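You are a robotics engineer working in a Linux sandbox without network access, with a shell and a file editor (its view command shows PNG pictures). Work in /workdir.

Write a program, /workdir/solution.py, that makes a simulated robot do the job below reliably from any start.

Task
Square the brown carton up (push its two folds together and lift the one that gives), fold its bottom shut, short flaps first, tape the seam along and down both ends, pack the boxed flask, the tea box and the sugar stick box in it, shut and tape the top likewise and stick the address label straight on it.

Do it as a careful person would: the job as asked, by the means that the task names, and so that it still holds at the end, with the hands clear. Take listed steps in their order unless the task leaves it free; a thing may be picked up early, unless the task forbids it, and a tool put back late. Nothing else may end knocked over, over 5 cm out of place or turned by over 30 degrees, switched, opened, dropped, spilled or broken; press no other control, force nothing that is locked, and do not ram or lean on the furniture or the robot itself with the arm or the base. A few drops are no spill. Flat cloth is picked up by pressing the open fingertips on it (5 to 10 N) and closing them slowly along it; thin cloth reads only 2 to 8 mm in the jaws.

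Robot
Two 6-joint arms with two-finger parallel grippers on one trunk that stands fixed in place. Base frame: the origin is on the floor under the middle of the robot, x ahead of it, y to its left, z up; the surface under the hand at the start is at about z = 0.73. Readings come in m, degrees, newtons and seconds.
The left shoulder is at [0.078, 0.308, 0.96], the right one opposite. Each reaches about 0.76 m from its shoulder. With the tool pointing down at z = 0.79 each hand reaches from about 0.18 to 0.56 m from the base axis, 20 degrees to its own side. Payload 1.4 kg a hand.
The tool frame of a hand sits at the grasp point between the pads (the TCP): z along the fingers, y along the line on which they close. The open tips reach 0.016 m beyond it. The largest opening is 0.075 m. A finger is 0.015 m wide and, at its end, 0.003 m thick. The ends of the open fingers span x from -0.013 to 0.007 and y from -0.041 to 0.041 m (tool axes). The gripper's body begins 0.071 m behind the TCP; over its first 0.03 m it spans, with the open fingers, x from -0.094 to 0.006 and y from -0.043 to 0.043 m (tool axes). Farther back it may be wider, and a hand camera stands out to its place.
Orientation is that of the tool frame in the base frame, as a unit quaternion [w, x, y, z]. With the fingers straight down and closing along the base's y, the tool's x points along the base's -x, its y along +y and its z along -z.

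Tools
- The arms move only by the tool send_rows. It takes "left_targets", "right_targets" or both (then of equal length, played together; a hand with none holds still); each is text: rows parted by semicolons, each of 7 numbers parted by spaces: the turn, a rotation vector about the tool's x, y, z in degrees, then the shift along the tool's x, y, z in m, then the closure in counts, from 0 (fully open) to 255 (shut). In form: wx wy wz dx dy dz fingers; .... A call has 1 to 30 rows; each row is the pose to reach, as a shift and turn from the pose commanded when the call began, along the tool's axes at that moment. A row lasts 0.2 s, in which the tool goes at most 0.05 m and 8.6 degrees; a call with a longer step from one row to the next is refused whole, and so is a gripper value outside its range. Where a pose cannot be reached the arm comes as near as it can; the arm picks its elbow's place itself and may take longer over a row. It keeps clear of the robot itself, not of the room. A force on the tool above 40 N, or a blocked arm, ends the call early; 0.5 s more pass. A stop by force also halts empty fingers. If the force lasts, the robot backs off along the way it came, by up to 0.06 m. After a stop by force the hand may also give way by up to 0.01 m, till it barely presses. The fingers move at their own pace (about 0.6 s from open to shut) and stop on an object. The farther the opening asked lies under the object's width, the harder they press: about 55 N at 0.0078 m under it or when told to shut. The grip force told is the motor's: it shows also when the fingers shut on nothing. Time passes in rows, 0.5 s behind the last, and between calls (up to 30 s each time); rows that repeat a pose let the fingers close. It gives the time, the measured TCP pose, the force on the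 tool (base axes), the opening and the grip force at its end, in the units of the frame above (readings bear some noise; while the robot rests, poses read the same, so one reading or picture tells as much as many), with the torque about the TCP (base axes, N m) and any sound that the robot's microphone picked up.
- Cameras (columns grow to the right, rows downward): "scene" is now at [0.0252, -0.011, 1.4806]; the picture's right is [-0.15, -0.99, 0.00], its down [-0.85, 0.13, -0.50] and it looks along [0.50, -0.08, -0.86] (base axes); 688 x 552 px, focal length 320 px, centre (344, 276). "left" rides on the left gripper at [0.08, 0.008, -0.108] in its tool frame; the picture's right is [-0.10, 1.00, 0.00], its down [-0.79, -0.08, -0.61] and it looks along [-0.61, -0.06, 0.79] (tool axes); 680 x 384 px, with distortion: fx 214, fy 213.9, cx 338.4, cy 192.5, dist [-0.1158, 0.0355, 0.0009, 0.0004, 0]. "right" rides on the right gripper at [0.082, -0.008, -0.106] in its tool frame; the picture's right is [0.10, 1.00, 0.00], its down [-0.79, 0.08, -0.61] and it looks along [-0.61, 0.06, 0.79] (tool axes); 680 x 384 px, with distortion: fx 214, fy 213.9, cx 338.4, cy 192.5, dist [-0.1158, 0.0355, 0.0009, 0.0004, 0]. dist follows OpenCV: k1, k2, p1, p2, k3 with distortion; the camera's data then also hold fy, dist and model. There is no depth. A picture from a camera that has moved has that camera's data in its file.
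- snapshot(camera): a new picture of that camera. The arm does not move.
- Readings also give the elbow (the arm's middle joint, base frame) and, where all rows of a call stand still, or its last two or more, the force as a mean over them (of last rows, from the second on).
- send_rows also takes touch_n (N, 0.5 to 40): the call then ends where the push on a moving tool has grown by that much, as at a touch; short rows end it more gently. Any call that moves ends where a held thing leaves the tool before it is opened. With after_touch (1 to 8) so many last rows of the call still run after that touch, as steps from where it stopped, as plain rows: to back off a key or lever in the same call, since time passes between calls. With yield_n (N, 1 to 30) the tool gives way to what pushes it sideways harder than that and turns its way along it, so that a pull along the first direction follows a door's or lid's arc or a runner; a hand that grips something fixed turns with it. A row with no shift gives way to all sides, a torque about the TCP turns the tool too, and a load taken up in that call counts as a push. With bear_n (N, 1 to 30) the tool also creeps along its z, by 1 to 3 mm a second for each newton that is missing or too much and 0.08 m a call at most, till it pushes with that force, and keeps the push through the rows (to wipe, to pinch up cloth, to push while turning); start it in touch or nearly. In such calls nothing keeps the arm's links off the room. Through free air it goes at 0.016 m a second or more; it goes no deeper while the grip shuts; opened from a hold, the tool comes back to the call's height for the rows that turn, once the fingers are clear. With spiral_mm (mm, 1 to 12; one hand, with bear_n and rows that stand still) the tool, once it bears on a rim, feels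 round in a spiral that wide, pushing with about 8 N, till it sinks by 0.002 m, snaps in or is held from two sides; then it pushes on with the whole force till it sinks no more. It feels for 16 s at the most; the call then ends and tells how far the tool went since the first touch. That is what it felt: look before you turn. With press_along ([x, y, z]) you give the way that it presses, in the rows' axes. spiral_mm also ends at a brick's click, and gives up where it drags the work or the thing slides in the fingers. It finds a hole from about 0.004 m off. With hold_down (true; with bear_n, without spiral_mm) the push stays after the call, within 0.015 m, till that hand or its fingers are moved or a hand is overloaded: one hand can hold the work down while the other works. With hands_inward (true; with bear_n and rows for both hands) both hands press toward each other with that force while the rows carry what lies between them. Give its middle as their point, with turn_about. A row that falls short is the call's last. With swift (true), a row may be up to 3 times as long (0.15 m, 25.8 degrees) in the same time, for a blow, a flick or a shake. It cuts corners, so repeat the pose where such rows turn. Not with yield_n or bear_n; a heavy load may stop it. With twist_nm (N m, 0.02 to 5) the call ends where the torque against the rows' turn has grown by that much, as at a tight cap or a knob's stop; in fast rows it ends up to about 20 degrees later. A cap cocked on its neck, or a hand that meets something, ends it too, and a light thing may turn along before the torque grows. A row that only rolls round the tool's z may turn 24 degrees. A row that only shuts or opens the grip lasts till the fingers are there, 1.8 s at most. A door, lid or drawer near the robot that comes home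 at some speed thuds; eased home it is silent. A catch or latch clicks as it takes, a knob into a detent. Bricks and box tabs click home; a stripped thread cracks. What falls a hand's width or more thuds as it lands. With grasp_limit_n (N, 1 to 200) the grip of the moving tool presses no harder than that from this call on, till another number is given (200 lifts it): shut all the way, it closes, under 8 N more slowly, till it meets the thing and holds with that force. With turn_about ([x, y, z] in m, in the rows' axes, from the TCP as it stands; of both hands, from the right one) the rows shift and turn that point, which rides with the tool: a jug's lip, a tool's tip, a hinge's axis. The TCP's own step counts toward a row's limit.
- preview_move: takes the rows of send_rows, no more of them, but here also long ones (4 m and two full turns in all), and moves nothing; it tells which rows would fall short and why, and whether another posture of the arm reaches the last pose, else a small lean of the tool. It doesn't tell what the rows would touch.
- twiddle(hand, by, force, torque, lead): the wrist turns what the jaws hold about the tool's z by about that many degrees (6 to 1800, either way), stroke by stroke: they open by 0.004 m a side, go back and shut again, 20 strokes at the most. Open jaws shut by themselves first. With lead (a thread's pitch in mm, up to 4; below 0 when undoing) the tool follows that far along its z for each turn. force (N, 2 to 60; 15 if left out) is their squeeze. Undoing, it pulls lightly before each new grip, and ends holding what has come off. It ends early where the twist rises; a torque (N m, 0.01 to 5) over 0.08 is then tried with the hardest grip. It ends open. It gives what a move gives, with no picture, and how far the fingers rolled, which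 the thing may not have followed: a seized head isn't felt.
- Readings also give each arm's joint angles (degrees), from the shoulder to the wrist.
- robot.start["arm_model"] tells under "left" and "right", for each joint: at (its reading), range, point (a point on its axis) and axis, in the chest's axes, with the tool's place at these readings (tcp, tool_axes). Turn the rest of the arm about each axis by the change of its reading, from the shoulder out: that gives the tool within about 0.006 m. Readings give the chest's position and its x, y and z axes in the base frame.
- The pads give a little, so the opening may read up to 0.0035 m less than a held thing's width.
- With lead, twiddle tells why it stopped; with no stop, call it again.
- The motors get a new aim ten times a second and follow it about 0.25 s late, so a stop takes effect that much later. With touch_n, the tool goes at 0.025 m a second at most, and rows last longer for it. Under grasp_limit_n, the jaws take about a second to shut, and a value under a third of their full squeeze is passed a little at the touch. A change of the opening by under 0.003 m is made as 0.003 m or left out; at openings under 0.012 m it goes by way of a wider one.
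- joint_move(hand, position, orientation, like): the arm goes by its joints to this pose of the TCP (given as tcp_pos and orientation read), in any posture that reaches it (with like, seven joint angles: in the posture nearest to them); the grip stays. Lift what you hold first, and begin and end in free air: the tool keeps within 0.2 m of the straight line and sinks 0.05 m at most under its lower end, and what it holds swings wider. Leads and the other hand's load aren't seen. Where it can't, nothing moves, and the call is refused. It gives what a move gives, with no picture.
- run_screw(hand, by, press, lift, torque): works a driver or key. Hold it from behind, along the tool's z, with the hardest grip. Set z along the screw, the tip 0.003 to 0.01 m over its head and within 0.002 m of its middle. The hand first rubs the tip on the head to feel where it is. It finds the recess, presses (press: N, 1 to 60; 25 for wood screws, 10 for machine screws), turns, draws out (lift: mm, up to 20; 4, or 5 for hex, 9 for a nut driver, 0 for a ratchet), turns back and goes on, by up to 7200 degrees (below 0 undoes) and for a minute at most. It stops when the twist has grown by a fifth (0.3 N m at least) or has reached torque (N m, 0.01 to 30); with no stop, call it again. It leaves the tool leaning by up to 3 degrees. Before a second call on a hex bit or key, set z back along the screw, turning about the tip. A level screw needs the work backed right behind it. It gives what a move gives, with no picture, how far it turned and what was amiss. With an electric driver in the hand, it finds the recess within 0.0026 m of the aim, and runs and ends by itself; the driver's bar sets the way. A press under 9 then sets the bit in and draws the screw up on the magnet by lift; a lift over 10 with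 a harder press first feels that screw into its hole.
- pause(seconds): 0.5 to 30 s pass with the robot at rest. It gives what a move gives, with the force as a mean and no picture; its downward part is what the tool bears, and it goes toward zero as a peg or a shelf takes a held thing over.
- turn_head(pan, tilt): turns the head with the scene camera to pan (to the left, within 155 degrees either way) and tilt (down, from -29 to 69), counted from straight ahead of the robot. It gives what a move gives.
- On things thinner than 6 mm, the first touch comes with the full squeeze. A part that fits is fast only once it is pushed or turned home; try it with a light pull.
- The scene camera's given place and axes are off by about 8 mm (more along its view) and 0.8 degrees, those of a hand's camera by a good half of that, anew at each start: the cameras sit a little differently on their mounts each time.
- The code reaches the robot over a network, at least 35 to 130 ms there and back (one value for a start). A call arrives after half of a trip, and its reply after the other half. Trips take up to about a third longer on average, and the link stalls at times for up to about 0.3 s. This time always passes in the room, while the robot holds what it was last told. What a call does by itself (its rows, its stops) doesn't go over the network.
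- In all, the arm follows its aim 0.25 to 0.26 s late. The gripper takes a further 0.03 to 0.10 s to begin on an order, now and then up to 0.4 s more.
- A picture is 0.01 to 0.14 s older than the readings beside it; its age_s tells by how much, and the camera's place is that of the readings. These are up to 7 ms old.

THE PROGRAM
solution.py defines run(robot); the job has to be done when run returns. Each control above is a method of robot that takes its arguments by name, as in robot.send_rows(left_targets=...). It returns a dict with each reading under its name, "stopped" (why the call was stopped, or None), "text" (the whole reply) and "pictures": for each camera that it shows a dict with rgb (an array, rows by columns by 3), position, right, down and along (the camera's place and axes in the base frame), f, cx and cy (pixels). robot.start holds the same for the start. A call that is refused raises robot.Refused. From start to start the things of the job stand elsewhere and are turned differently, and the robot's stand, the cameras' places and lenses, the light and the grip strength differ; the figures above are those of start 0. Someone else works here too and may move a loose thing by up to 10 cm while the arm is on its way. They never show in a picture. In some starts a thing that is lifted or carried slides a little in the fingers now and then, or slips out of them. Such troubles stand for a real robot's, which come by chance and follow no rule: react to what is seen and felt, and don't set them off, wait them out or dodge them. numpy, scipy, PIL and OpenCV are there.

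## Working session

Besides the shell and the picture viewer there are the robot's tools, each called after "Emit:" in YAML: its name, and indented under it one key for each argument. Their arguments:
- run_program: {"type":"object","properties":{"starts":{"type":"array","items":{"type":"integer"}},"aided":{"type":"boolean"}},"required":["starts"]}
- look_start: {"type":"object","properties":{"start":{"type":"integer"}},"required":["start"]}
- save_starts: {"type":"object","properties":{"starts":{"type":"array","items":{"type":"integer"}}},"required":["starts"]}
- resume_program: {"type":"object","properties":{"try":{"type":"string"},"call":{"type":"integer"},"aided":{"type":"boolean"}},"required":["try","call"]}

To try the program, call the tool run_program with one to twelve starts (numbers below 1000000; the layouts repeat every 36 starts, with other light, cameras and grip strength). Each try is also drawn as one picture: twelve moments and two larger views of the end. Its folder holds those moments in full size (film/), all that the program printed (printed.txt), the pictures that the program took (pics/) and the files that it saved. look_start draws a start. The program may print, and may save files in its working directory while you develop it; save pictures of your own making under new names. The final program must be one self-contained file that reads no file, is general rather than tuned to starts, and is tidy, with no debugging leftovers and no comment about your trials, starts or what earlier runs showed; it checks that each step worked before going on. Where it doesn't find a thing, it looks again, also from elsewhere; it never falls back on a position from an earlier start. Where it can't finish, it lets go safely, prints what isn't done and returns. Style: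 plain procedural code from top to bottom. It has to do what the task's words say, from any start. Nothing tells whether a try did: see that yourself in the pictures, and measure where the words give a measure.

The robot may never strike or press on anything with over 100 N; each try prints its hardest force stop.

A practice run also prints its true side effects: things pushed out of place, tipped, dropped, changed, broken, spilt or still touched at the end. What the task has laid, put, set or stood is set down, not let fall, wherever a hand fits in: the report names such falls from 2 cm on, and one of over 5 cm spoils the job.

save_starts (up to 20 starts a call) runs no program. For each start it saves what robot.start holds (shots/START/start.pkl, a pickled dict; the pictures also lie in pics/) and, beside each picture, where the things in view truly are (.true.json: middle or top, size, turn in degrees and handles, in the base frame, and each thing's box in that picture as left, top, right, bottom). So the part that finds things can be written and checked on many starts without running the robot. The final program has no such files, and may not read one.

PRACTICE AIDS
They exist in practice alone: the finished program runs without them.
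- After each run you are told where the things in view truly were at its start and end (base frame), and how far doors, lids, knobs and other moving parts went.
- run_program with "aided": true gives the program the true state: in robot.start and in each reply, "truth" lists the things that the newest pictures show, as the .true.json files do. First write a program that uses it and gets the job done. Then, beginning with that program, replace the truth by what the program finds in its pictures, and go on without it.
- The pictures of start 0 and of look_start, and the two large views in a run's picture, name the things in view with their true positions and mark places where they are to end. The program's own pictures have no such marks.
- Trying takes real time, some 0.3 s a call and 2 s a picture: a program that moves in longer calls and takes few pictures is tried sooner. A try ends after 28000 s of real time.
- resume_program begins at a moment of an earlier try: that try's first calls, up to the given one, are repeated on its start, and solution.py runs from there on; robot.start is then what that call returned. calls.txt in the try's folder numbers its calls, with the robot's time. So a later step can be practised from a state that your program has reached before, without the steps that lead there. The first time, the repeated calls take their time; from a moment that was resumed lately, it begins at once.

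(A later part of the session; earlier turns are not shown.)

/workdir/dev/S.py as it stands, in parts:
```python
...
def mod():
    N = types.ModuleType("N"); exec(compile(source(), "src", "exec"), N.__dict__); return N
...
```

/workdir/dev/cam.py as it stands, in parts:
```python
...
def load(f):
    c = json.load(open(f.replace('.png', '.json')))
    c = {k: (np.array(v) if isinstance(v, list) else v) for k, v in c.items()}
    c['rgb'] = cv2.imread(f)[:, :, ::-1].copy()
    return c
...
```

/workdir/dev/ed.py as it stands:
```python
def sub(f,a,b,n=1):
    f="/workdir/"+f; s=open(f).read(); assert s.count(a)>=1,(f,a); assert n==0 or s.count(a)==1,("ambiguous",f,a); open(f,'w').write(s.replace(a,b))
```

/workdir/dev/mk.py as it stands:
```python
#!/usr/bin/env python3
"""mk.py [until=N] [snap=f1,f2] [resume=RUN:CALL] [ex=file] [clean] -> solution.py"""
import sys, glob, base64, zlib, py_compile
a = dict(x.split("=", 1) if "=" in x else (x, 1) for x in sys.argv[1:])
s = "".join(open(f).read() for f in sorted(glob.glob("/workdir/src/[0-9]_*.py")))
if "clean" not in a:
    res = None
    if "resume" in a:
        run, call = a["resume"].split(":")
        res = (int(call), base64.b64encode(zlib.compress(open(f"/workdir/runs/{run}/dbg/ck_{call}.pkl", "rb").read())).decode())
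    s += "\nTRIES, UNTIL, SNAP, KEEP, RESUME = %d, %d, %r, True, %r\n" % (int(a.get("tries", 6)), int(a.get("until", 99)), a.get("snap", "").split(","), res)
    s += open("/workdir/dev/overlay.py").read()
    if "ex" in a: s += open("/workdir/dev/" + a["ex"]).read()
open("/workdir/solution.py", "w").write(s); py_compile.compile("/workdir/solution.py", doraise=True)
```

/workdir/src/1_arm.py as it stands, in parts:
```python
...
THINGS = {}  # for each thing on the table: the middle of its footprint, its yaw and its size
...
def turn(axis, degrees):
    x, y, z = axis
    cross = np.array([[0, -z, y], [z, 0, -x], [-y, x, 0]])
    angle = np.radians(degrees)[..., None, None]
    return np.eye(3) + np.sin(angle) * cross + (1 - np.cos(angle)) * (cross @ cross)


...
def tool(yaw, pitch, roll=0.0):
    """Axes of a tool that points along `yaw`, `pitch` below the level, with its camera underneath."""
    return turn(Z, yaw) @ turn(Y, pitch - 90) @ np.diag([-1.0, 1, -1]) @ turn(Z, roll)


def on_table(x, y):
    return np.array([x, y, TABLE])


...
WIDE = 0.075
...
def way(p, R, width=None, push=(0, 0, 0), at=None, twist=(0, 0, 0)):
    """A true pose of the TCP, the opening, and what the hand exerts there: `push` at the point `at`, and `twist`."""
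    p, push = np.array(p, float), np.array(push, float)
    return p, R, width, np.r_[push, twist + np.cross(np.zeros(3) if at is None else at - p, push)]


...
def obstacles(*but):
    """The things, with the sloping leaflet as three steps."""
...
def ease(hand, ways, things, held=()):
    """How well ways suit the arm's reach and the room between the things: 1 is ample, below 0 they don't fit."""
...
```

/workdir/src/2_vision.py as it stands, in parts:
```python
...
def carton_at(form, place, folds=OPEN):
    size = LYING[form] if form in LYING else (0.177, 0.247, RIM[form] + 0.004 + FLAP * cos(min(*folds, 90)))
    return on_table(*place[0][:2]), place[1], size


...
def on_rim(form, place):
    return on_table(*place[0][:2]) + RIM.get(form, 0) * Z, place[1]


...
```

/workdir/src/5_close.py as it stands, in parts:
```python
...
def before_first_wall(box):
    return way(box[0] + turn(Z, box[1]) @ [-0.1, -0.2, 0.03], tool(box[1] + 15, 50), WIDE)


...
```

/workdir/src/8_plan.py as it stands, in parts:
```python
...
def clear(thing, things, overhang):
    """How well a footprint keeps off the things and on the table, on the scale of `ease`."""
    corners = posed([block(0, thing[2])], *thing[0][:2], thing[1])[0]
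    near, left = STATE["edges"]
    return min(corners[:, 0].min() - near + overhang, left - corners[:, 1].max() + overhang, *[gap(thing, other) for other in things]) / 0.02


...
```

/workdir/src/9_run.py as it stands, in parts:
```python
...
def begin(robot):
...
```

```bash
cd /workdir/dev; cat S.py | head -40; cat > wall_scan.py <<'E'
from S import *
import itertools
N=mod(); last=pickle.load(open('../shots/22/start.pkl','rb'))
class R: start=last
N.begin(R()); N.THINGS.clear()
np_=np
cam=np.array([0.082,-0.008,-0.106]); A=np.array([[0.10,1,0],[-0.79,0.08,-0.61],[-0.61,0.06,0.79]]).T
places=[(N.on_table(x,y),yaw) for x,y,yaw in ((.46,-.13,60),(.42,-.13,55),(.46,-.17,67),(.48,-.11,60),(.42,-.19,74))]
res=[]
for ax,al,up,dy,pitch,roll in itertools.product((-.15,-.1,-.05,0),(-.17,-.2,-.23,-.26),(0,.04,.08),(-60,-45,-30,-15,0),(20,35,50,65,80),(-90,-45,0,45,90)):
    # visibility in box frame (yaw 0)
    Rr=N.tool(dy,pitch,roll); p=np.array([ax,al,up]); c=p+Rr@cam; w=np.array([0,-.1235,-.02]); d=w-c
    graze=np.degrees(np.arcsin(d[1]/np.linalg.norm(d)))
    e=d@(Rr@A)
    if graze<22 or e[2]<.05: continue
    u,v=214*e[:2]/e[2]
    if abs(u)>260 or not -140<v<150: continue
    # finger occlusion: fingers appear in the lower half at sides
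    worst=1
    for form in ("upright","bottom up"):
        for pl in places:
            box=N.on_rim(form,pl)
            wy=N.way(box[0]+N.turn(N.Z,box[1])@p,N.tool(box[1]+dy,pitch,roll),N.WIDE)
            worst=min(worst,N.ease("right",[wy],[N.carton_at(form,pl,N.SHUT)]))
            if worst<.3: break
        if worst<.3: break
    if worst>=.3: res.append((round(worst,2),round(graze),round(np.linalg.norm(d),2),int(u),int(v),ax,al,up,dy,pitch,roll))
res.sort(key=lambda r:-(min(r[0],1)*30+r[1]-abs(r[3])/20))
for r in res[:25]: print(r)
print(len(res))
E
OMP_NUM_THREADS=1 python wall_scan.py
```

```text
"""offline access to the source"""
import types, glob, pickle, json, cv2, numpy as np
from cam import load
from V import sheet, draw
def source(): return "".join(open(f).read() for f in sorted(glob.glob("/workdir/src/[0-9]_*.py")))
def mod():
    N = types.ModuleType("N"); exec(compile(source(), "src", "exec"), N.__dict__); return N
class Still:
    """a robot that shows given pictures"""
    def __init__(s, last, files): s.start = last; s.files = files
    def snapshot(s, camera): return dict(s.start, pictures={camera: load(s.files[camera])})
    def turn_head(s, **k): pass
def replay(N, file):
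    camera, picture, state, truth = pickle.load(open(file, "rb")); st, arms, things, plan, *done = pickle.loads(state); N.DONE.clear(); N.DONE.update(*done)
    picture = dict(picture, rgb=cv2.imdecode(picture["rgb"], 1))
    class R:
        def snapshot(s, camera): return {"pictures": {camera: picture}}
    for d, new in ((N.STATE, st), (N.ARMS, arms), (N.THINGS, things), (N.PLAN, plan)): d.clear(); d.update(new)
    N.STATE["robot"] = R(); return camera, truth
(1, 52, np.float64(0.21), 140, 107, 0, -0.26, 0, -15, 20, -45)
(1, 51, np.float64(0.22), 142, 94, 0, -0.26, 0, -15, 35, -45)
(1, 47, np.float64(0.19), 118, 83, 0, -0.23, 0, -15, 20, -45)
(1, 50, np.float64(0.22), 183, 73, 0, -0.26, 0.04, -15, 20, -45)
(1, 46, np.float64(0.19), 119, 72, 0, -0.23, 0, -15, 35, -45)
(1, 43, np.float64(0.25), 103, 71, -0.05, -0.26, 0, -15, 20, -45)
(1, 42, np.float64(0.25), 97, 70, -0.05, -0.26, 0, -15, 35, -45)
(1, 45, np.float64(0.2), 162, 47, 0, -0.23, 0.04, -15, 20, -45)
(1, 45, np.float64(0.19), 179, 145, 0, -0.26, 0, -30, 20, -45)
(1, 47, np.float64(0.23), 227, 38, 0, -0.26, 0.08, -15, 20, -45)
(1, 42, np.float64(0.25), 135, 44, -0.05, -0.26, 0.04, -15, 20, -45)
(1, 41, np.float64(0.26), 119, 39, -0.05, -0.26, 0.04, -15, 35, -45)
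(1, 42, np.float64(0.2), 148, 31, 0, -0.23, 0.04, -15, 35, -45)
(1, 44, np.float64(0.19), 189, 116, 0, -0.26, 0, -30, 35, -45)
(1, 37, np.float64(0.23), 71, 56, -0.05, -0.23, 0, -15, 50, -45)
(1, 37, np.float64(0.23), 78, 53, -0.05, -0.23, 0, -15, 35, -45)
(np.float64(0.74), 46, np.float64(0.21), 102, 149, 0, -0.26, 0, -45, 50, -90)
(1, 37, np.float64(0.23), 86, 52, -0.05, -0.23, 0, -15, 20, -45)
(1, 36, np.float64(0.28), 80, 48, -0.1, -0.26, 0, -15, 20, -45)
(1, 38, np.float64(0.22), 123, 146, 0, -0.26, 0.04, -45, 35, -90)
(1, 40, np.float64(0.26), 168, 17, -0.05, -0.26, 0.08, -15, 20, -45)
(1, 43, np.float64(0.19), 235, 103, 0, -0.26, 0.04, -30, 20, -45)
(1, 36, np.float64(0.29), 106, 26, -0.1, -0.26, 0.04, -15, 20, -45)
(1, 41, np.float64(0.21), 208, 10, 0, -0.23, 0.08, -15, 20, -45)
(1, 33, np.float64(0.27), 52, 128, -0.1, -0.26, 0, -60, 65, -90)
228
```

```bash
cd /workdir/dev; cat > e1.py <<'E'
from ed import sub
sub("5_close.py",'''    return way(box[0] + turn(Z, box[1]) @ [-0.1, -0.2, 0.03], tool(box[1] + 15, 50), WIDE)
''','''    """A way from which the right hand's camera sees the end wall that faces away from the robot."""
    ways = [way(box[0] + turn(Z, box[1]) @ [aside, -0.23, up], tool(box[1] - 15, 35, -45), WIDE) for aside in (-0.05, -0.1, -0.15) for up in (0.01, 0.05)]
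    return max(ways, key=lambda option: ease("right", [option], obstacles()))
''')
E
cat ed.py; python e1.py; export OMP_NUM_THREADS=1 OPENBLAS_NUM_THREADS=1; time python dry.py 22 2 0 19 9 5
```

```text
def sub(f,a,b,n=1):
    f="/workdir/"+f; s=open(f).read(); assert s.count(a)>=1,(f,a); assert n==0 or s.count(a)==1,("ambiguous",f,a); open(f,'w').write(s.replace(a,b))
22 16s tLsLfLgRgRgRgR plan tab4 pa3 sq(40 -14 5) sh(43 -12 5) ta(48 -6 60) on(43 -10 0) pa(40 -5 35); lab 0.8 missing_tape:1540 rreach -21
2 15s sLfLtLgRgRgRgR plan gu4 tab4 pa0 sq(44 -24 0) sh(43 -12 5) ta(48 -6 60) on(43 -10 0) pa(42 -3 35); lab 0.8 missing_tape:1540 rreach -21
0 15s sLfLtLgRgRgRgR plan tab3 pa0 sq(39 -24 5) sh(43 -12 5) ta(48 -8 60) on(43 -10 0) pa(40 -5 35); lab 0.8 missing_tape:1540 rreach -25
19 23s sLfLtLgRgRgRgR plan tau5 tab-1 ond-1 pa-2 sq(39 -26 5) sh(43 -12 5) ta(46 -10 55) on(43 -10 0) pa(40 -5 35); lab 0.7 pick_up:942 lhits flask 0; run_strip:1508 lreach 0; lay_on_end:1213 rtrunk -20
9 14s sLfLtLgRgRgRgR plan tab4 sqe1 pa-2 sq(46 -10 15) sh(43 -12 5) ta(48 -6 60) on(43 -10 0) pa(40 -5 35); lab 0.8 missing_tape:1540 rreach -21
5 12s sLfLtLgRgRgRgR plan tab4 pa1 sq(43 -16 5) sh(43 -12 5) ta(48 -6 60) on(43 -10 0) pa(40 -5 35); lab 0.8 missing_tape:1540 rreach -21Traceback (most recent call last):
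  File "/workdir/dev/e1.py", line 2, in <module>
    sub("5_close.py",'''    return way(box[0] + turn(Z, box[1]) @ [-0.1, -0.2, 0.03], tool(box[1] + 15, 50), WIDE)
    ~~~^^^^^^^^^^^^^^^^^^^^^^^^^^^^^^^^^^^^^^^^^^^^^^^^^^^^^^^^^^^^^^^^^^^^^^^^^^^^^^^^^^^^^^^^^^^^^^^^^^^^^^^^^^^
    ''','''    """A way from which the right hand's camera sees the end wall that faces away from the robot."""
    ^^^^^^^^^^^^^^^^^^^^^^^^^^^^^^^^^^^^^^^^^^^^^^^^^^^^^^^^^^^^^^^^^^^^^^^^^^^^^^^^^^^^^^^^^^^^^^^^^^^^^^^^^^^
        ways = [way(box[0] + turn(Z, box[1]) @ [aside, -0.23, up], tool(box[1] - 15, 35, -45), WIDE) for aside in (-0.05, -0.1, -0.15) for up in (0.01, 0.05)]
        ^^^^^^^^^^^^^^^^^^^^^^^^^^^^^^^^^^^^^^^^^^^^^^^^^^^^^^^^^^^^^^^^^^^^^^^^^^^^^^^^^^^^^^^^^^^^^^^^^^^^^^^^^^^^^^^^^^^^^^^^^^^^^^^^^^^^^^^^^^^^^^^^^^^^^^
        return max(ways, key=lambda option: ease("right", [option], obstacles()))
        ^^^^^^^^^^^^^^^^^^^^^^^^^^^^^^^^^^^^^^^^^^^^^^^^^^^^^^^^^^^^^^^^^^^^^^^^^
    ''')
    ^^^^
  File "/workdir/dev/ed.py", line 2, in sub
    f="/workdir/"+f; s=open(f).read(); assert s.count(a)>=1,(f,a); assert n==0 or s.count(a)==1,("ambiguous",f,a); open(f,'w').write(s.replace(a,b))
                       ~~~~^^^
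FileNotFoundError: [Errno 2] No such file or directory: '/workdir/5_close.py'

real	0m53.142s
user	1m38.286s
sys	0m0.105s
```

```bash
cd /workdir/dev; sed -i 's#sub("5_close.py"#sub("src/5_close.py"#' e1.py; python e1.py; export OMP_NUM_THREADS=1 OPENBLAS_NUM_THREADS=1; time python dry.py 22 0 19 9; cd ..; python dev/mk.py tries=3
```

```text
22 15s tLsLfLgRgRgRgR plan tab4 pa3 sq(40 -14 5) sh(43 -12 5) ta(48 -6 60) on(43 -10 0) pa(40 -5 35); lab 0.8 
0 14s sLfLtLgRgRgRgR plan tab3 pa0 sq(39 -24 5) sh(43 -12 5) ta(48 -8 60) on(43 -10 0) pa(40 -5 35); lab 0.8 
19 23s sLfLtLgRgRgRgR plan tau5 tab-1 ond-1 pa-2 sq(39 -26 5) sh(43 -12 5) ta(46 -10 55) on(43 -10 0) pa(40 -5 35); lab 0.7 pick_up:942 lhits flask 0; run_strip:1508 lreach 0; lay_on_end:1213 rtrunk -20
9 14s sLfLtLgRgRgRgR plan tab4 sqe1 pa-2 sq(46 -10 15) sh(43 -12 5) ta(48 -6 60) on(43 -10 0) pa(40 -5 35); lab 0.8 
real	0m38.270s
user	1m8.158s
sys	0m0.116s
```

Emit:
run_program:
  starts: [22,2,9,5,0,13]
  aided: true

```text
start 22: the program ran to its end; ended at 581 s after 309 calls; force stops 0; side effects: none; picture: runs/098_start22/film.png
truly, at the start (base frame, m): brown carton middle [0.445, -0.163, 0.732], turned -85.0 degrees; boxed flask middle [0.38, 0.192, 0.757], turned -95.0 degrees; brown carton inside top [0.401, -0.167, 0.818], turned -85.0 degrees; tea box middle [0.498, 0.166, 0.751], turned -114.0 degrees; sugar stick box middle [0.627, 0.003, 0.747], turned 144.0 degrees; address label middle [0.614, 0.207, 0.805], turned -104.0 degrees; brown carton left bottom flap middle [0.353, -0.136, 0.739], turned to 0.0 degrees (shut 90.0, open 0.0); brown carton front bottom flap middle [0.352, -0.171, 0.732], turned to 0.0 degrees (shut 90.0, open 0.0); brown carton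 left wall middle [0.442, -0.128, 0.739], turned to 2.0 degrees (shut 90.0, open 0.0); brown carton back bottom flap middle [0.366, -0.34, 0.742], turned to 0.0 degrees (shut 90.0, open 0.0); brown carton left top flap middle [0.532, -0.12, 0.739], turned to 0.0 degrees (shut 90.0, open 0.0); brown carton back wall middle [0.459, -0.332, 0.742], turned to 178.0 degrees (shut 90.0, open 0.0); brown carton front top flap middle [0.539, -0.155, 0.732], turned to 0.0 degrees (shut 90.0, open 0.0); brown carton back top flap middle [0.553, -0.324, 0.742], turned to 0.0 degrees (shut 90.0, open 0.0)
truly, at the end (base frame, m): brown carton middle [0.483, -0.196, 0.853], turned 90.0 degrees; boxed flask middle [0.354, 0.316, 0.757], turned 96.0 degrees; tea box middle [0.544, 0.36, 0.751], turned 101.0 degrees; sugar stick box middle [0.45, 0.289, 0.747], turned 118.0 degrees; address label middle [0.614, 0.207, 0.805], turned -104.0 degrees; red tape gun middle [0.43, -0.495, 0.759], turned 65.0 degrees; brown carton front top flap middle [0.389, -0.196, 0.853], turned to 0.5 degrees (shut 90.0, open 0.0)
truly, parts that move: brown carton left bottom flap turns from 90 (shut) to 0 (open) degrees: 0 at the start, -1.1 to 150.7 on the way, 90 at the end; brown carton front bottom flap turns from 90 (shut) to 0 (open) degrees: 0 at the start, -1.5 to 90.3 on the way, 90.2 at the end; brown carton left wall turns from 90 (shut) to 0 (open) degrees: 2 at the start, 2 to 105.8 on the way, 87.7 at the end; brown carton back bottom flap turns from 90 (shut) to 0 (open) degrees: 0 at the start, -6.4 to 90.3 on the way, 90.2 at the end; brown carton left top flap turns from 90 (shut) to 0 (open) degrees: 0 at the start, 0 to 0 on the way, 0 at the end; brown carton back wall turns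 from 90 (shut) to 0 (open) degrees: 178 at the start, 74.2 to 178 on the way, 92.3 at the end; brown carton front top flap turns from 90 (shut) to 0 (open) degrees: 0 at the start, -1.7 to 5.1 on the way, 0.5 at the end; brown carton back top flap turns from 90 (shut) to 0 (open) degrees: 0 at the start, -1.1 to 3.6 on the way, 0.9 at the end
Trying to pack the flask: the left arm doesn't reach.
Trying to pack the flask: the left arm doesn't reach.
Trying to pack the flask: the left arm doesn't reach.
Not done: pack the flask, pack the tea, pack the sugar, shut and tape the top, put the gun back, stick the label on.

start 2: the program ran to its end; ended at 525 s after 301 calls; force stops 0; side effects: none; picture: runs/098_start2/film.png
truly, at the start (base frame, m): boxed flask middle [0.399, 0.099, 0.757], turned 90.0 degrees; brown carton inside top [0.493, -0.215, 0.818], turned -90.0 degrees; tea box middle [0.518, 0.171, 0.751], turned 33.0 degrees; sugar stick box middle [0.548, -0.028, 0.747], turned 0.0 degrees; address label middle [0.663, 0.06, 0.805], turned -90.0 degrees; brown carton front bottom flap middle [0.444, -0.215, 0.732], turned to 0.0 degrees (shut 90.0, open 0.0); brown carton left bottom flap middle [0.448, -0.18, 0.739], turned to 0.0 degrees (shut 90.0, open 0.0); brown carton back bottom flap middle [0.444, -0.385, 0.742], turned to 0.0 degrees (shut 90.0, open 0.0); brown carton left wall middle [0.538, -0.18, 0.739], turned to 2.0 degrees (shut 90.0, open 0.0); brown carton back wall middle [0.538, -0.385, 0.742], turned to 178.0 degrees (shut 90.0, open 0.0); brown carton left top flap middle [0.628, -0.18, 0.739], turned to 0.0 degrees (shut 90.0, open 0.0); brown carton front top flap middle [0.632, -0.215, 0.732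], turned to 0.0 degrees (shut 90.0, open 0.0); brown carton back top flap middle [0.632, -0.385, 0.742], turned to 0.0 degrees (shut 90.0, open 0.0)
truly, at the end (base frame, m): brown carton middle [0.48, -0.191, 0.853], turned 89.0 degrees; boxed flask middle [0.593, 0.269, 0.757], turned 132.0 degrees; tea box middle [0.493, 0.178, 0.751], turned -1.0 degrees; sugar stick box middle [0.433, 0.265, 0.747], turned 10.0 degrees; address label middle [0.663, 0.06, 0.805], turned -90.0 degrees; red tape gun middle [0.463, -0.442, 0.759], turned 65.0 degrees; brown carton front top flap middle [0.386, -0.19, 0.853], turned to -0.3 degrees (shut 90.0, open 0.0)
truly, parts that move: brown carton front bottom flap turns from 90 (shut) to 0 (open) degrees: 0 at the start, -1.2 to 90.3 on the way, 90.2 at the end; brown carton left bottom flap turns from 90 (shut) to 0 (open) degrees: 0 at the start, 0 to 112.3 on the way, 90 at the end; brown carton back bottom flap turns from 90 (shut) to 0 (open) degrees: 0 at the start, -7.6 to 90.3 on the way, 90.2 at the end; brown carton left wall turns from 90 (shut) to 0 (open) degrees: 2 at the start, 2 to 105.2 on the way, 87.7 at the end; brown carton back wall turns from 90 (shut) to 0 (open) degrees: 178 at the start, 74.8 to 178 on the way, 92.3 at the end; brown carton left top flap turns from 90 (shut) to 0 (open) degrees: 0 at the start, 0 to 1.5 on the way, 0.8 at the end; brown carton front top flap turns from 90 (shut) to 0 (open) degrees: 0 at the start, -1.3 to 4.9 on the way, -0.3 at the end; brown carton back top flap turns from 90 (shut) to 0 (open) degrees: 0 at the start, -1.8 to 3.1 on the way, -0.2 at the end
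Trying to pack the flask: the left arm doesn't reach.
Trying to pack the flask: the left arm doesn't reach.
Trying to pack the flask: the left arm doesn't reach.
Not done: pack the flask, pack the tea, pack the sugar, shut and tape the top, put the gun back, stick the label on.

start 9: the program ran to its end; ended at 604 s after 352 calls; force stops 0; side effects: none; picture: runs/098_start9/film.png
truly, at the start (base frame, m): boxed flask middle [0.378, 0.195, 0.757], turned -90.0 degrees; brown carton inside top [0.487, -0.056, 0.818], turned -95.0 degrees; tea box middle [0.504, 0.3, 0.751], turned 173.0 degrees; sugar stick box middle [0.498, 0.122, 0.747], turned 0.0 degrees; address label middle [0.613, 0.21, 0.805], turned -90.0 degrees; brown carton back bottom flap middle [0.422, -0.22, 0.742], turned to 0.0 degrees (shut 90.0, open 0.0); brown carton front bottom flap middle [0.438, -0.051, 0.732], turned to 0.0 degrees (shut 90.0, open 0.0); brown carton left bottom flap middle [0.445, -0.016, 0.739], turned to 0.0 degrees (shut 90.0, open 0.0); brown carton back wall middle [0.515, -0.229, 0.742], turned to 178.0 degrees (shut 90.0, open 0.0); brown carton left wall middle [0.535, -0.025, 0.739], turned to 2.0 degrees (shut 90.0, open 0.0); brown carton back top flap middle [0.609, -0.238, 0.742], turned to 0.0 degrees (shut 90.0, open 0.0); brown carton left top flap middle [0.624, -0.033, 0.739], turned to 0.0 degrees (shut 90.0, open 0.0); label feeder middle [0.639, 0.21, 0.767], turned -90.0 degrees
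truly, at the end (base frame, m): brown carton middle [0.475, -0.196, 0.853], turned 89.0 degrees; boxed flask middle [0.365, 0.362, 0.757], turned -52.0 degrees; tea box middle [0.435, 0.204, 0.751], turned 144.0 degrees; sugar stick box middle [0.539, 0.41, 0.747], turned -30.0 degrees; address label middle [0.613, 0.21, 0.805], turned -90.0 degrees; red tape gun middle [0.422, -0.501, 0.759], turned 65.0 degrees; brown carton front top flap middle [0.381, -0.194, 0.853], turned to -0.4 degrees (shut 90.0, open 0.0)
truly, parts that move: brown carton back bottom flap turns from 90 (shut) to 0 (open) degrees: 0 at the start, -6.9 to 90.3 on the way, 90.2 at the end; brown carton front bottom flap turns from 90 (shut) to 0 (open) degrees: 0 at the start, -1.4 to 90.3 on the way, 90.2 at the end; brown carton left bottom flap turns from 90 (shut) to 0 (open) degrees: 0 at the start, -0.1 to 123 on the way, 90 at the end; brown carton back wall turns from 90 (shut) to 0 (open) degrees: 178 at the start, 45 to 178 on the way, 92.3 at the end; brown carton left wall turns from 90 (shut) to 0 (open) degrees: 2 at the start, 2 to 135 on the way, 87.7 at the end; brown carton back top flap turns from 90 (shut) to 0 (open) degrees: 0 at the start, -0.2 to 5.1 on the way, 1 at the end; brown carton left top flap turns from 90 (shut) to 0 (open) degrees: 0 at the start, 0 to 0.3 on the way, 0.3 at the end; brown carton front top flap turns from 90 (shut) to 0 (open) degrees: 0 at the start, -3.4 to 5 on the way, -0.4 at the end
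Trying to square the carton: the sugar was moved.
Trying to pack the flask: the left arm doesn't reach.
Trying to pack the flask: the left arm doesn't reach.
Trying to pack the flask: the left arm doesn't reach.
Not done: pack the flask, pack the tea, pack the sugar, shut and tape the top, put the gun back, stick the label on.

start 5: the program ran to its end; ended at 36 s after 38 calls; force stops 0; side effects: none; picture: runs/098_start5/film.png
truly, at the start (base frame, m): boxed flask middle [0.371, 0.077, 0.757], turned -84.0 degrees; brown carton inside top [0.427, -0.161, 0.818], turned -96.0 degrees; tea box middle [0.565, 0.171, 0.751], turned -99.0 degrees; sugar stick box middle [0.512, 0.023, 0.747], turned -8.0 degrees; address label middle [0.649, 0.028, 0.805], turned -103.0 degrees; brown carton front bottom flap middle [0.378, -0.156, 0.732], turned to 0.0 degrees (shut 90.0, open 0.0); brown carton left bottom flap middle [0.386, -0.121, 0.739], turned to 0.0 degrees (shut 90.0, open 0.0); brown carton back bottom flap middle [0.361, -0.325, 0.742], turned to 0.0 degrees (shut 90.0, open 0.0); brown carton left wall middle [0.475, -0.131, 0.739], turned to 2.0 degrees (shut 90.0, open 0.0); brown carton back wall middle [0.454, -0.335, 0.742], turned to 178.0 degrees (shut 90.0, open 0.0); brown carton left top flap middle [0.564, -0.14, 0.739], turned to 0.0 degrees (shut 90.0, open 0.0); brown carton front top flap middle [0.565, -0.175, 0.732], turned to 0.0 degrees (shut 90.0, open 0.0); brown carton back top flap middle [0.547, -0.344, 0.742], turned to 0.0 degrees (shut 90.0, open 0.0); label feeder middle [0.674, 0.022, 0.767], turned -103.0 degrees
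truly, at the end (base frame, m): boxed flask middle [0.371, 0.077, 0.757], turned -84.0 degrees; brown carton inside top [0.427, -0.161, 0.818], turned -96.0 degrees; tea box middle [0.565, 0.171, 0.751], turned -99.0 degrees; sugar stick box middle [0.512, 0.023, 0.747], turned -8.0 degrees; address label middle [0.649, 0.028, 0.805], turned -103.0 degrees; brown carton right bottom flap middle [0.361, -0.36, 0.735], turned to -0.0 degrees (shut 90.0, open 0.0); brown carton back bottom flap middle [0.361, -0.325, 0.742], turned to 0.0 degrees (shut 90.0, open 0.0)
truly, parts that move: brown carton front bottom flap turns from 90 (shut) to 0 (open) degrees: 0 at the start, 0 to 0 on the way, 0 at the end; brown carton left bottom flap turns from 90 (shut) to 0 (open) degrees: 0 at the start, 0 to 0 on the way, 0 at the end; brown carton back bottom flap turns from 90 (shut) to 0 (open) degrees: 0 at the start, 0 to 0 on the way, 0 at the end; brown carton left wall turns from 90 (shut) to 0 (open) degrees: 2 at the start, 2 to 2 on the way, 2 at the end; brown carton back wall turns from 90 (shut) to 0 (open) degrees: 178 at the start, 178 to 178 on the way, 178 at the end; brown carton left top flap turns from 90 (shut) to 0 (open) degrees: 0 at the start, 0 to 0 on the way, 0 at the end; brown carton front top flap turns from 90 (shut) to 0 (open) degrees: 0 at the start, 0 to 0 on the way, 0 at the end; brown carton back top flap turns from 90 (shut) to 0 (open) degrees: 0 at the start, 0 to 0 on the way, 0 at the end
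Trying to find the things: can't find the feeder.
Trying to find the things: can't find the feeder.
Trying to find the things: can't find the feeder.
Not done: find the things, square the carton, stand it bottom up, shut and tape the bottom, lay it on its end, stand it upright, pack the flask, pack the tea, pack the sugar, shut and tape the top, put the gun back, stick the label on.

start 0: the program ran to its end; ended at 517 s after 302 calls; force stops 0; side effects: none; picture: runs/098_start0/film.png
truly, at the start (base frame, m): boxed flask middle [0.328, 0.045, 0.757], turned -90.0 degrees; brown carton inside top [0.408, -0.221, 0.818], turned -90.0 degrees; tea box middle [0.43, 0.172, 0.751], turned 1.0 degrees; sugar stick box middle [0.448, -0.028, 0.747], turned 0.0 degrees; address label middle [0.563, 0.06, 0.805], turned -90.0 degrees; brown carton left bottom flap middle [0.363, -0.186, 0.739], turned to 0.0 degrees (shut 90.0, open 0.0); brown carton front bottom flap middle [0.359, -0.221, 0.732], turned to 0.0 degrees (shut 90.0, open 0.0); brown carton left wall middle [0.453, -0.186, 0.739], turned to 2.0 degrees (shut 90.0, open 0.0); brown carton back bottom flap middle [0.361, -0.391, 0.742], turned to 0.0 degrees (shut 90.0, open 0.0); brown carton back wall middle [0.454, -0.391, 0.742], turned to 178.0 degrees (shut 90.0, open 0.0); brown carton left top flap middle [0.543, -0.185, 0.739], turned to 0.0 degrees (shut 90.0, open 0.0); brown carton front top flap middle [0.547, -0.22, 0.732], turned to 0.0 degrees (shut 90.0, open 0.0); brown carton back top flap middle [0.548, -0.39, 0.742], turned to 0.0 degrees (shut 90.0, open 0.0); label feeder middle [0.589, 0.06, 0.767], turned -90.0 degrees
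truly, at the end (base frame, m): brown carton middle [0.424, -0.198, 0.853], turned 93.0 degrees; boxed flask middle [0.282, 0.214, 0.757], turned -79.0 degrees; tea box middle [0.431, 0.178, 0.751], turned 2.0 degrees; sugar stick box middle [0.572, 0.207, 0.747], turned -12.0 degrees; address label middle [0.563, 0.06, 0.805], turned -90.0 degrees; red tape gun middle [0.421, -0.501, 0.759], turned 64.0 degrees; brown carton front top flap middle [0.33, -0.203, 0.853], turned to -0.6 degrees (shut 90.0, open 0.0)
truly, parts that move: brown carton left bottom flap turns from 90 (shut) to 0 (open) degrees: 0 at the start, 0 to 124.4 on the way, 90 at the end; brown carton front bottom flap turns from 90 (shut) to 0 (open) degrees: 0 at the start, -0.7 to 90.3 on the way, 90.2 at the end; brown carton left wall turns from 90 (shut) to 0 (open) degrees: 2 at the start, 2 to 106.2 on the way, 89.7 at the end; brown carton back bottom flap turns from 90 (shut) to 0 (open) degrees: 0 at the start, -8.4 to 90.3 on the way, 90.2 at the end; brown carton back wall turns from 90 (shut) to 0 (open) degrees: 178 at the start, 73.8 to 178 on the way, 90.3 at the end; brown carton left top flap turns from 90 (shut) to 0 (open) degrees: 0 at the start, 0 to 0 on the way, 0 at the end; brown carton front top flap turns from 90 (shut) to 0 (open) degrees: 0 at the start, -2.3 to 4.9 on the way, -0.6 at the end; brown carton back top flap turns from 90 (shut) to 0 (open) degrees: 0 at the start, -0.6 to 4 on the way, 1.1 at the end
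Trying to square the carton: stopped in row 5 (left hand): the held thing left the tool; the commanded pose is now the measured one.
Trying to pack the flask: the left arm doesn't reach.
Trying to pack the flask: the left arm doesn't reach.
Trying to pack the flask: the left arm doesn't reach.
Not done: pack the flask, pack the tea, pack the sugar, shut and tape the top, put the gun back, stick the label on.

start 13: the program ran to its end; ended at 607 s after 341 calls; force stops 0; side effects: none; picture: runs/098_start13/film.png
truly, at the start (base frame, m): brown carton middle [0.48, -0.224, 0.732], turned -93.0 degrees; boxed flask middle [0.266, 0.058, 0.757], turned 96.0 degrees; brown carton inside top [0.436, -0.222, 0.818], turned -93.0 degrees; tea box middle [0.403, 0.119, 0.751], turned 27.0 degrees; sugar stick box middle [0.395, -0.005, 0.747], turned -134.0 degrees; address label middle [0.513, 0.06, 0.805], turned -90.0 degrees; brown carton front bottom flap middle [0.387, -0.22, 0.732], turned to 0.0 degrees (shut 90.0, open 0.0); brown carton left bottom flap middle [0.392, -0.185, 0.739], turned to 0.0 degrees (shut 90.0, open 0.0); brown carton back bottom flap middle [0.379, -0.389, 0.742], turned to 0.0 degrees (shut 90.0, open 0.0); brown carton left wall middle [0.482, -0.189, 0.739], turned to 2.0 degrees (shut 90.0, open 0.0); brown carton back wall middle [0.473, -0.394, 0.742], turned to 178.0 degrees (shut 90.0, open 0.0); brown carton left top flap middle [0.572, -0.193, 0.739], turned to 0.0 degrees (shut 90.0, open 0.0); brown carton front top flap middle [0.574, -0.228, 0.732], turned to 0.0 degrees (shut 90.0, open 0.0); brown carton back top flap middle [0.566, -0.398, 0.742], turned to 0.0 degrees (shut 90.0, open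 0.0); label feeder middle [0.539, 0.06, 0.767], turned -90.0 degrees
truly, at the end (base frame, m): brown carton middle [0.479, -0.193, 0.853], turned 90.0 degrees; boxed flask middle [0.57, 0.231, 0.757], turned 178.0 degrees; tea box middle [0.351, 0.164, 0.751], turned 15.0 degrees; sugar stick box middle [0.306, 0.281, 0.747], turned 145.0 degrees; address label middle [0.513, 0.06, 0.805], turned -90.0 degrees; red tape gun middle [0.422, -0.504, 0.759], turned 65.0 degrees; brown carton front top flap middle [0.385, -0.194, 0.853], turned to -0.5 degrees (shut 90.0, open 0.0)
truly, parts that move: brown carton front bottom flap turns from 90 (shut) to 0 (open) degrees: 0 at the start, -0.7 to 90.3 on the way, 90.2 at the end; brown carton left bottom flap turns from 90 (shut) to 0 (open) degrees: 0 at the start, 0 to 129.9 on the way, 90 at the end; brown carton back bottom flap turns from 90 (shut) to 0 (open) degrees: 0 at the start, -9.8 to 90.3 on the way, 90.2 at the end; brown carton left wall turns from 90 (shut) to 0 (open) degrees: 2 at the start, 2 to 106.8 on the way, 87.8 at the end; brown carton back wall turns from 90 (shut) to 0 (open) degrees: 178 at the start, 73.2 to 178 on the way, 92.2 at the end; brown carton left top flap turns from 90 (shut) to 0 (open) degrees: 0 at the start, 0 to 1.3 on the way, 1 at the end; brown carton front top flap turns from 90 (shut) to 0 (open) degrees: 0 at the start, -4 to 5.5 on the way, -0.5 at the end; brown carton back top flap turns from 90 (shut) to 0 (open) degrees: 0 at the start, -3 to 5.1 on the way, 1.2 at the end
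Trying to pack the flask: the fingers don't get down beside the flask.
Trying to pack the flask: the left arm doesn't reach.
Trying to pack the flask: the left arm doesn't reach.
Drawing the left hand back: stopped in row 1 (left hand): the held thing left the tool; the commanded pose is now the measured one.
Drawing the left hand back: the left hand isn't free.
Not done: pack the flask, pack the tea, pack the sugar, shut and tape the top, put the gun back, stick the label on.
```

```bash
cd /workdir; cat dev/lg.py; python dev/lg.py 098 | cut -c1-200; grep -h "carton recog" runs/098_*/log.txt | cut -c1-200
```

```text
#!/usr/bin/env python3
"""lg.py RUN [from [to]] [all] : short view of a log"""
import sys,glob,re
a=sys.argv[1:]; full="all" in a; a=[x for x in a if x!="all"]
for d in sorted(glob.glob("/workdir/runs/%s"%(a[0]+"*"*("_" not in a[0])))):
    lo,hi=(int(a[1]) if len(a)>1 else 0),(int(a[2]) if len(a)>2 else 9999); print("##",d.split("/")[-1])
    for l in open(d+"/log.txt"):
        m=re.match(r"(\d+) \d+s (.*)",l)
        if not m: print(l.rstrip()[:200]); continue
        n,t=int(m[1]),m[2].rstrip(" |")
        if not lo<=n<=hi or t.strip()=="survey": continue
        if len(a)<2 and not re.search(r"TROUBLE|STOP|SHORT|BARE|LABEL|=====|END|Traceback",t): continue
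        if not full:
            if re.match(r"(take_looks|let_go|pick_up|put_down|get_bearings)",t) and "STOP" not in t and not re.search(r"\| (?!(tea|sugar|flask|gun)=\S+$)\S",t): continue
            if re.match(r"\S+\dT ",t) and not re.search(r"\| +\S",t): continue
            t=re.sub(r"([LR])\[[^]]*\]",r"\1",t); t=re.sub(r" F\[[^]]*\]","",t)
        print(n,re.sub(" +"," ",t)[:260])
## 098_start0
0 ===== 0 find the things real 0s
30 ===== 1 square the carton real 35s
63 pick_up:950 |L e[0,0,0] r0 o33.3 | STOP stopped in row 5 (left hand): the held thing left the tool; the commanded pose is now the measured one
73 ===== 1 square the carton real 95s
98 ===== 2 stand it bottom up real 149s
110 ===== 3 shut and tape the bottom real 174s
226  BARE 0
228  BARE 0
229 ===== 4 lay it on its end real 472s
243 ===== 6 pack the flask real 500s
253 TROUBLE command:209 the left arm doesn't reach
254 pack:1639T |L e[1,-1,-3] r0 o53.4 | STOP the left arm doesn't reach
263 ===== 6 pack the flask real 523s
273 TROUBLE command:209 the left arm doesn't reach
274 pack:1639T |L e[0,-1,-3] r1 o53.4 | STOP the left arm doesn't reach
283 ===== 6 pack the flask real 548s
293 TROUBLE command:209 the left arm doesn't reach
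294 pack:1639T |L e[-2,0,-2] r0 o53.4 | STOP the left arm doesn't reach
302 END real 570s
## 098_start13
0 ===== 0 find the things real 0s
30 ===== 1 square the carton real 36s
104 ===== 2 stand it bottom up real 163s
109 SHORT stand_up:1168 right row 16 (row 16: the arm would meet the robot's body; short by 0.009 m and 6.0 degrees)
118 ===== 3 shut and tape the bottom real 199s
231  BARE 0
233  BARE 0
234 ===== 4 lay it on its end real 491s
248 ===== 6 pack the flask real 520s
254 TROUBLE pick_up:943 the fingers don't get down beside the flask
258 ===== 6 pack the flask real 535s
302 TROUBLE command:209 the left arm doesn't reach
303 pack:1639T |L e[0,-1,-5] r1 o53.2 | STOP the left arm doesn't reach
312 ===== 6 pack the flask real 611s
325 TROUBLE command:209 the left arm doesn't reach
326 pack:1639T |L e[1,1,-7] r1 o53.2 | STOP the left arm doesn't reach
331 put_down:966 |L e[0,0,0] r0 o33.3 | STOP stopped in row 1 (left hand): the held thing left the tool; the commanded pose is now the measured one
332 TROUBLE stand_back:1911 the left hand isn't free
341 END real 646s
## 098_start2
0 ===== 0 find the things real 0s
30 ===== 1 square the carton real 35s
96 ===== 2 stand it bottom up real 153s
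108 ===== 3 shut and tape the bottom real 177s
225  BARE 0
227  BARE 0
228 ===== 4 lay it on its end real 480s
242 ===== 6 pack the flask real 510s
252 TROUBLE command:209 the left arm doesn't reach
253 pack:1639T |L e[-1,1,-8] r0 o53.2 | STOP the left arm doesn't reach
262 ===== 6 pack the flask real 535s
272 TROUBLE command:209 the left arm doesn't reach
273 pack:1639T |L e[0,-3,-8] r0 o53.3 | STOP the left arm doesn't reach
282 ===== 6 pack the flask real 562s
292 TROUBLE command:209 the left arm doesn't reach
293 pack:1639T |L e[-1,0,-9] r0 o53.3 | STOP the left arm doesn't reach
301 END real 586s
## 098_start22
0 ===== 0 find the things real 0s
30 ===== 1 square the carton real 36s
99 ===== 2 stand it bottom up real 180s
111 ===== 3 shut and tape the bottom real 205s
224  BARE 0
226  BARE 0
227 ===== 4 lay it on its end real 487s
241 ===== 6 pack the flask real 515s
254 TROUBLE command:209 the left arm doesn't reach
255 pack:1639T |L e[-1,-3,-1] r1 o53.5 | STOP the left arm doesn't reach
264 ===== 6 pack the flask real 547s
277 TROUBLE command:209 the left arm doesn't reach
278 pack:1639T |L e[-2,-2,-3] r0 o53.2 | STOP the left arm doesn't reach
287 ===== 6 pack the flask real 580s
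300 TROUBLE command:209 the left arm doesn't reach
301 pack:1639T |L e[0,-2,-5] r1 o53.2 | STOP the left arm doesn't reach
309 END real 610s
## 098_start5
0 ===== 0 find the things real 0s
14 ===== 0 find the things real 13s
26 ===== 0 find the things real 22s
38 END real 31s
## 098_start9
0 ===== 0 find the things real 0s
30 ===== 1 square the carton real 37s
35 TROUBLE pick_up:938 the sugar was moved
37 ===== 1 square the carton real 61s
120 ===== 2 stand it bottom up real 192s
160 ===== 3 shut and tape the bottom real 252s
276  BARE 0
278  BARE 0
279 ===== 4 lay it on its end real 549s
293 ===== 6 pack the flask real 579s
303 TROUBLE command:209 the left arm doesn't reach
304 pack:1639T |L e[-2,-1,-1] r1 o53.6 | STOP the left arm doesn't reach
313 ===== 6 pack the flask real 604s
323 TROUBLE command:209 the left arm doesn't reach
324 pack:1639T |L e[-1,-1,-5] r1 o53.6 | STOP the left arm doesn't reach
333 ===== 6 pack the flask real 629s
343 TROUBLE command:209 the left arm doesn't reach
344 pack:1639T |L e[-1,0,-3] r1 o53.4 | STOP the left arm doesn't reach
352 END real 652s
98 167s   carton recognise_carton:806 lying 0.84 [383,-179] 6 sh-8   lying:0.92 bottom up:0.59 lying:0.84 bottom up:0.81 
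110 194s   carton recognise_carton:806 bottom up 0.85 [450,-143] 5 sh-10 err [9,-16] -0  lying:0.73 bottom up:0.85 
243 451s   carton recognise_carton:806 upright 0.85 [412,-116] 92 sh1 err [-52,-7] 89  bottom up:0.73 on end:0.81 upright:0.85 
263 473s   carton recognise_carton:806 upright 0.85 [413,-116] 92 sh1   bottom up:0.74 on end:0.81 upright:0.85 
283 495s   carton recognise_carton:806 upright 0.85 [413,-116] 92 sh1   bottom up:0.66 on end:0.81 upright:0.85 
104 182s   carton recognise_carton:806 lying 0.86 [331,-160] -4 sh-8   lying:0.86 bottom up:0.83 
118 216s   carton recognise_carton:806 bottom up 0.88 [426,-159] 8 sh-12 err [7,-18] 1  lying:0.72 bottom up:0.88 
248 478s   carton recognise_carton:806 upright 0.84 [472,-118] 85 sh4 err [-52,-11] 85  bottom up:0.75 on end:0.84 upright:0.84 
258 493s   carton recognise_carton:806 upright 0.85 [472,-115] 86 sh3   bottom up:0.75 on end:0.83 upright:0.85 
312 570s   carton recognise_carton:806 upright 0.85 [472,-114] 86 sh3   bottom up:0.75 on end:0.83 upright:0.85 
96 167s   carton recognise_carton:806 lying 0.84 [465,-168] 1 sh-8   lying:0.84 bottom up:0.80 
108 194s   carton recognise_carton:806 bottom up 0.86 [468,-143] 4 sh-12 err [5,-21] 0  lying:0.75 bottom up:0.86 
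242 456s   carton recognise_carton:806 upright 0.84 [471,-114] 86 sh3   bottom up:0.74 on end:0.81 upright:0.84 
262 479s   carton recognise_carton:806 upright 0.84 [471,-108] 87 sh2   bottom up:0.74 on end:0.81 upright:0.84 
282 502s   carton recognise_carton:806 upright 0.84 [471,-108] 87 sh2   bottom up:0.74 on end:0.80 upright:0.84 
99 197s   carton recognise_carton:806 lying 0.83 [398,-76] 5 sh-8   lying:0.83 bottom up:0.81 
111 224s   carton recognise_carton:806 bottom up 0.87 [456,-118] 14 sh-11 err [9,-19] 2  lying:0.71 bottom up:0.87 
241 483s   carton recognise_carton:806 upright 0.86 [473,-113] 87 sh2 err [-54,-4] 87  bottom up:0.76 on end:0.86 upright:0.86 
264 516s   carton recognise_carton:806 upright 0.86 [473,-114] 87 sh2   bottom up:0.76 on end:0.86 upright:0.86 
287 549s   carton recognise_carton:806 upright 0.87 [473,-114] 87 sh3   bottom up:0.76 on end:0.86 upright:0.87 
120 214s   carton recognise_carton:806 lying 0.84 [443,-42] 6 sh-1   lying:0.90 bottom up:0.44 lying:0.84 bottom up:0.75 
160 277s   carton recognise_carton:806 bottom up 0.86 [465,-139] 4 sh-8 err [8,-13] 0  lying:0.74 bottom up:0.86 
293 538s   carton recognise_carton:806 upright 0.84 [472,-118] 85 sh3   bottom up:0.76 on end:0.83 upright:0.84 
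313 560s   carton recognise_carton:806 upright 0.85 [472,-112] 87 sh2   bottom up:0.75 on end:0.82 upright:0.85 
333 582s   carton recognise_carton:806 upright 0.85 [471,-111] 87 sh2   bottom up:0.76 on end:0.82 upright:0.85 
```

```bash
cd /workdir; ls runs/098_start22/dbg | grep recog; python dev/mont.py a 3 1 crop=200,120,520,400 runs/098_start22/dbg/099_*.jpg runs/098_start22/dbg/111_*.jpg runs/098_start22/dbg/241_*.jpg runs/098_start22/dbg/224_*.jpg runs/098_start0/dbg/243_*.jpg runs/098_start13/dbg/104_*.jpg; cat dev/mont.py dev/fc.py dev/ft.py
```

```text
099_scene_recognise_carton.jpg
111_scene_recognise_carton.jpg
241_scene_recognise_carton.jpg
264_scene_recognise_carton.jpg
287_scene_recognise_carton.jpg
(960, 560)
#!/usr/bin/env python3
"""mont.py out cols scale [crop=x0,y0,x1,y1] files..."""
import sys, os
from PIL import Image, ImageDraw
out, cols, scale = sys.argv[1], int(sys.argv[2]), float(sys.argv[3])
fs = sys.argv[4:]; crop = None; ims = []
for f in fs:
    if f.startswith('crop='):
        crop = tuple(map(int, f[5:].split(','))) if f[5:] else None; continue
    im = Image.open(f).convert('RGB')
    if crop: im = im.crop(crop)
    im = im.resize((int(im.width*scale), int(im.height*scale)), Image.LANCZOS)
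    ImageDraw.Draw(im).text((3, 3), os.path.basename(f), fill=(255, 0, 0)); ims.append(im)
w, h = max(i.width for i in ims), max(i.height for i in ims)
W = Image.new('RGB', (w*min(cols, len(ims)), h*((len(ims)+cols-1)//cols)))
for i, im in enumerate(ims): W.paste(im, (i % cols*w, i//cols*h))
W.save('/workdir/v/'+out+'.png'); print(W.size)
"""fc.py RUN:CALL ... : replays find_carton on saved looks and draws the result"""
from S import *
import sys
N=mod(); ims=[]
for arg in sys.argv[1:]:
    run,_,ks=arg.partition(":")
    for k in ks.split(","):
        cam,T=replay(N,glob.glob(f"/workdir/runs/{run}*/dbg/look_{int(k):03d}.pkl")[0]); N.STATE["match"]={}
        N.STATE.setdefault("drawings",False); last={}; lo=N.locate
        def locate(*a): last["x"],m=lo(*a); return last["x"],m
        N.locate=locate
        try: N.find_carton()
        except N.Trouble as e: print(e)
        N.locate=lo; x=last["x"]; form=N.STATE["form"]
        tr=""
        if "C" in T and "back wall" in T:
            mid=(np.array(T["C"]["centre"])+T["back wall"]["centre"])/2; tr="err %s %.0f"%(((x[:2]-mid[:2])*1000).round(),N.wrap(x[2]-T["C"]["yaw"]-90,180))
        print(run,k,form,"m%.2f"%N.STATE["match"]["carton"],(x[:2]*1000).round(),x[2:].round(),tr,{n:round(t["now"]) for n,t in T.items() if "now" in t})
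        v=N.look(); w=dict(v,rgb=np.where(v["hidden"][...,None],v["rgb"]//2+np.uint8([60,0,0]),v["rgb"]))
        u=N.project(v,np.r_[x[:2],.83]).astype(int); c=(u[0]-100,u[1]-100,u[0]+100,u[1]+100)
        ims.append(draw(N,w,N.posed(N.carton_parts(form,x[3],x[4:]),*x[:3]),c,2.2))
        e=N.tinted(v,N.BROWN); e=np.where(np.isnan(e)[...,None],[0,0,200],(np.nan_to_num(e)[...,None]*127+128)*np.ones(3)).astype(np.uint8)
        ims.append(draw(N,dict(v,rgb=e),[N.posed(N.carton_parts(form,x[3],x[4:]),*x[:3])[0][:1]],c,2.2))
sheet(ims,4)
"""ft.py name RUN:CALL ... : replays find on saved looks and draws the result"""
from S import *
import sys
N=mod(); ims=[]; name=sys.argv[1]
for arg in sys.argv[2:]:
    run,_,ks=arg.partition(":")
    for k in ks.split(","):
        cam,T=replay(N,glob.glob(f"/workdir/runs/{run}/dbg/look_{int(k):03d}.pkl")[0]); N.STATE["match"]={}
        v=N.look(cam); seen=N.find(name,v); c,yaw,_=N.THINGS[name]; tr=""
        if name in T: tr="err %s %.1f"%((((c[:2]-T[name]["centre"][:2])@N.turn(N.Z,yaw)[:2,:2])*1000).round(),N.wrap(yaw-T[name]["yaw"],180))
        print(run,k,cam,"m%.2f"%N.STATE["match"][name],(c[:2]*1000).round(),round(yaw),tr)
        parts,e=N.shape(name,v)[:2]; parts=N.posed(parts,*c[:2],yaw)
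        w=dict(v,rgb=np.where(v["hidden"][...,None],v["rgb"]//2+np.uint8([60,0,0]),v["rgb"]))
        u=N.project(v,c+[0,0,.03]).astype(int); r=60 if cam=="scene" else 180; u=np.clip(u,r,np.array(v["rgb"].shape[1::-1])-r); cr=(u[0]-r,u[1]-r,u[0]+r,u[1]+r)
        if name in T and "true" in sys.argv[0]: parts=N.posed(N.shape(name,v)[0],*T[name]["centre"][:2],T[name]["yaw"])
        ims.append(draw(N,w,parts,cr,210/r))
        e=np.where(np.isnan(e)[...,None],[0,0,200],(np.nan_to_num(e)[...,None]*127+128)*np.ones(3)).astype(np.uint8)
        ims.append(draw(N,dict(v,rgb=e),[parts[0][:1]],cr,210/r))
sheet(ims,4)
```

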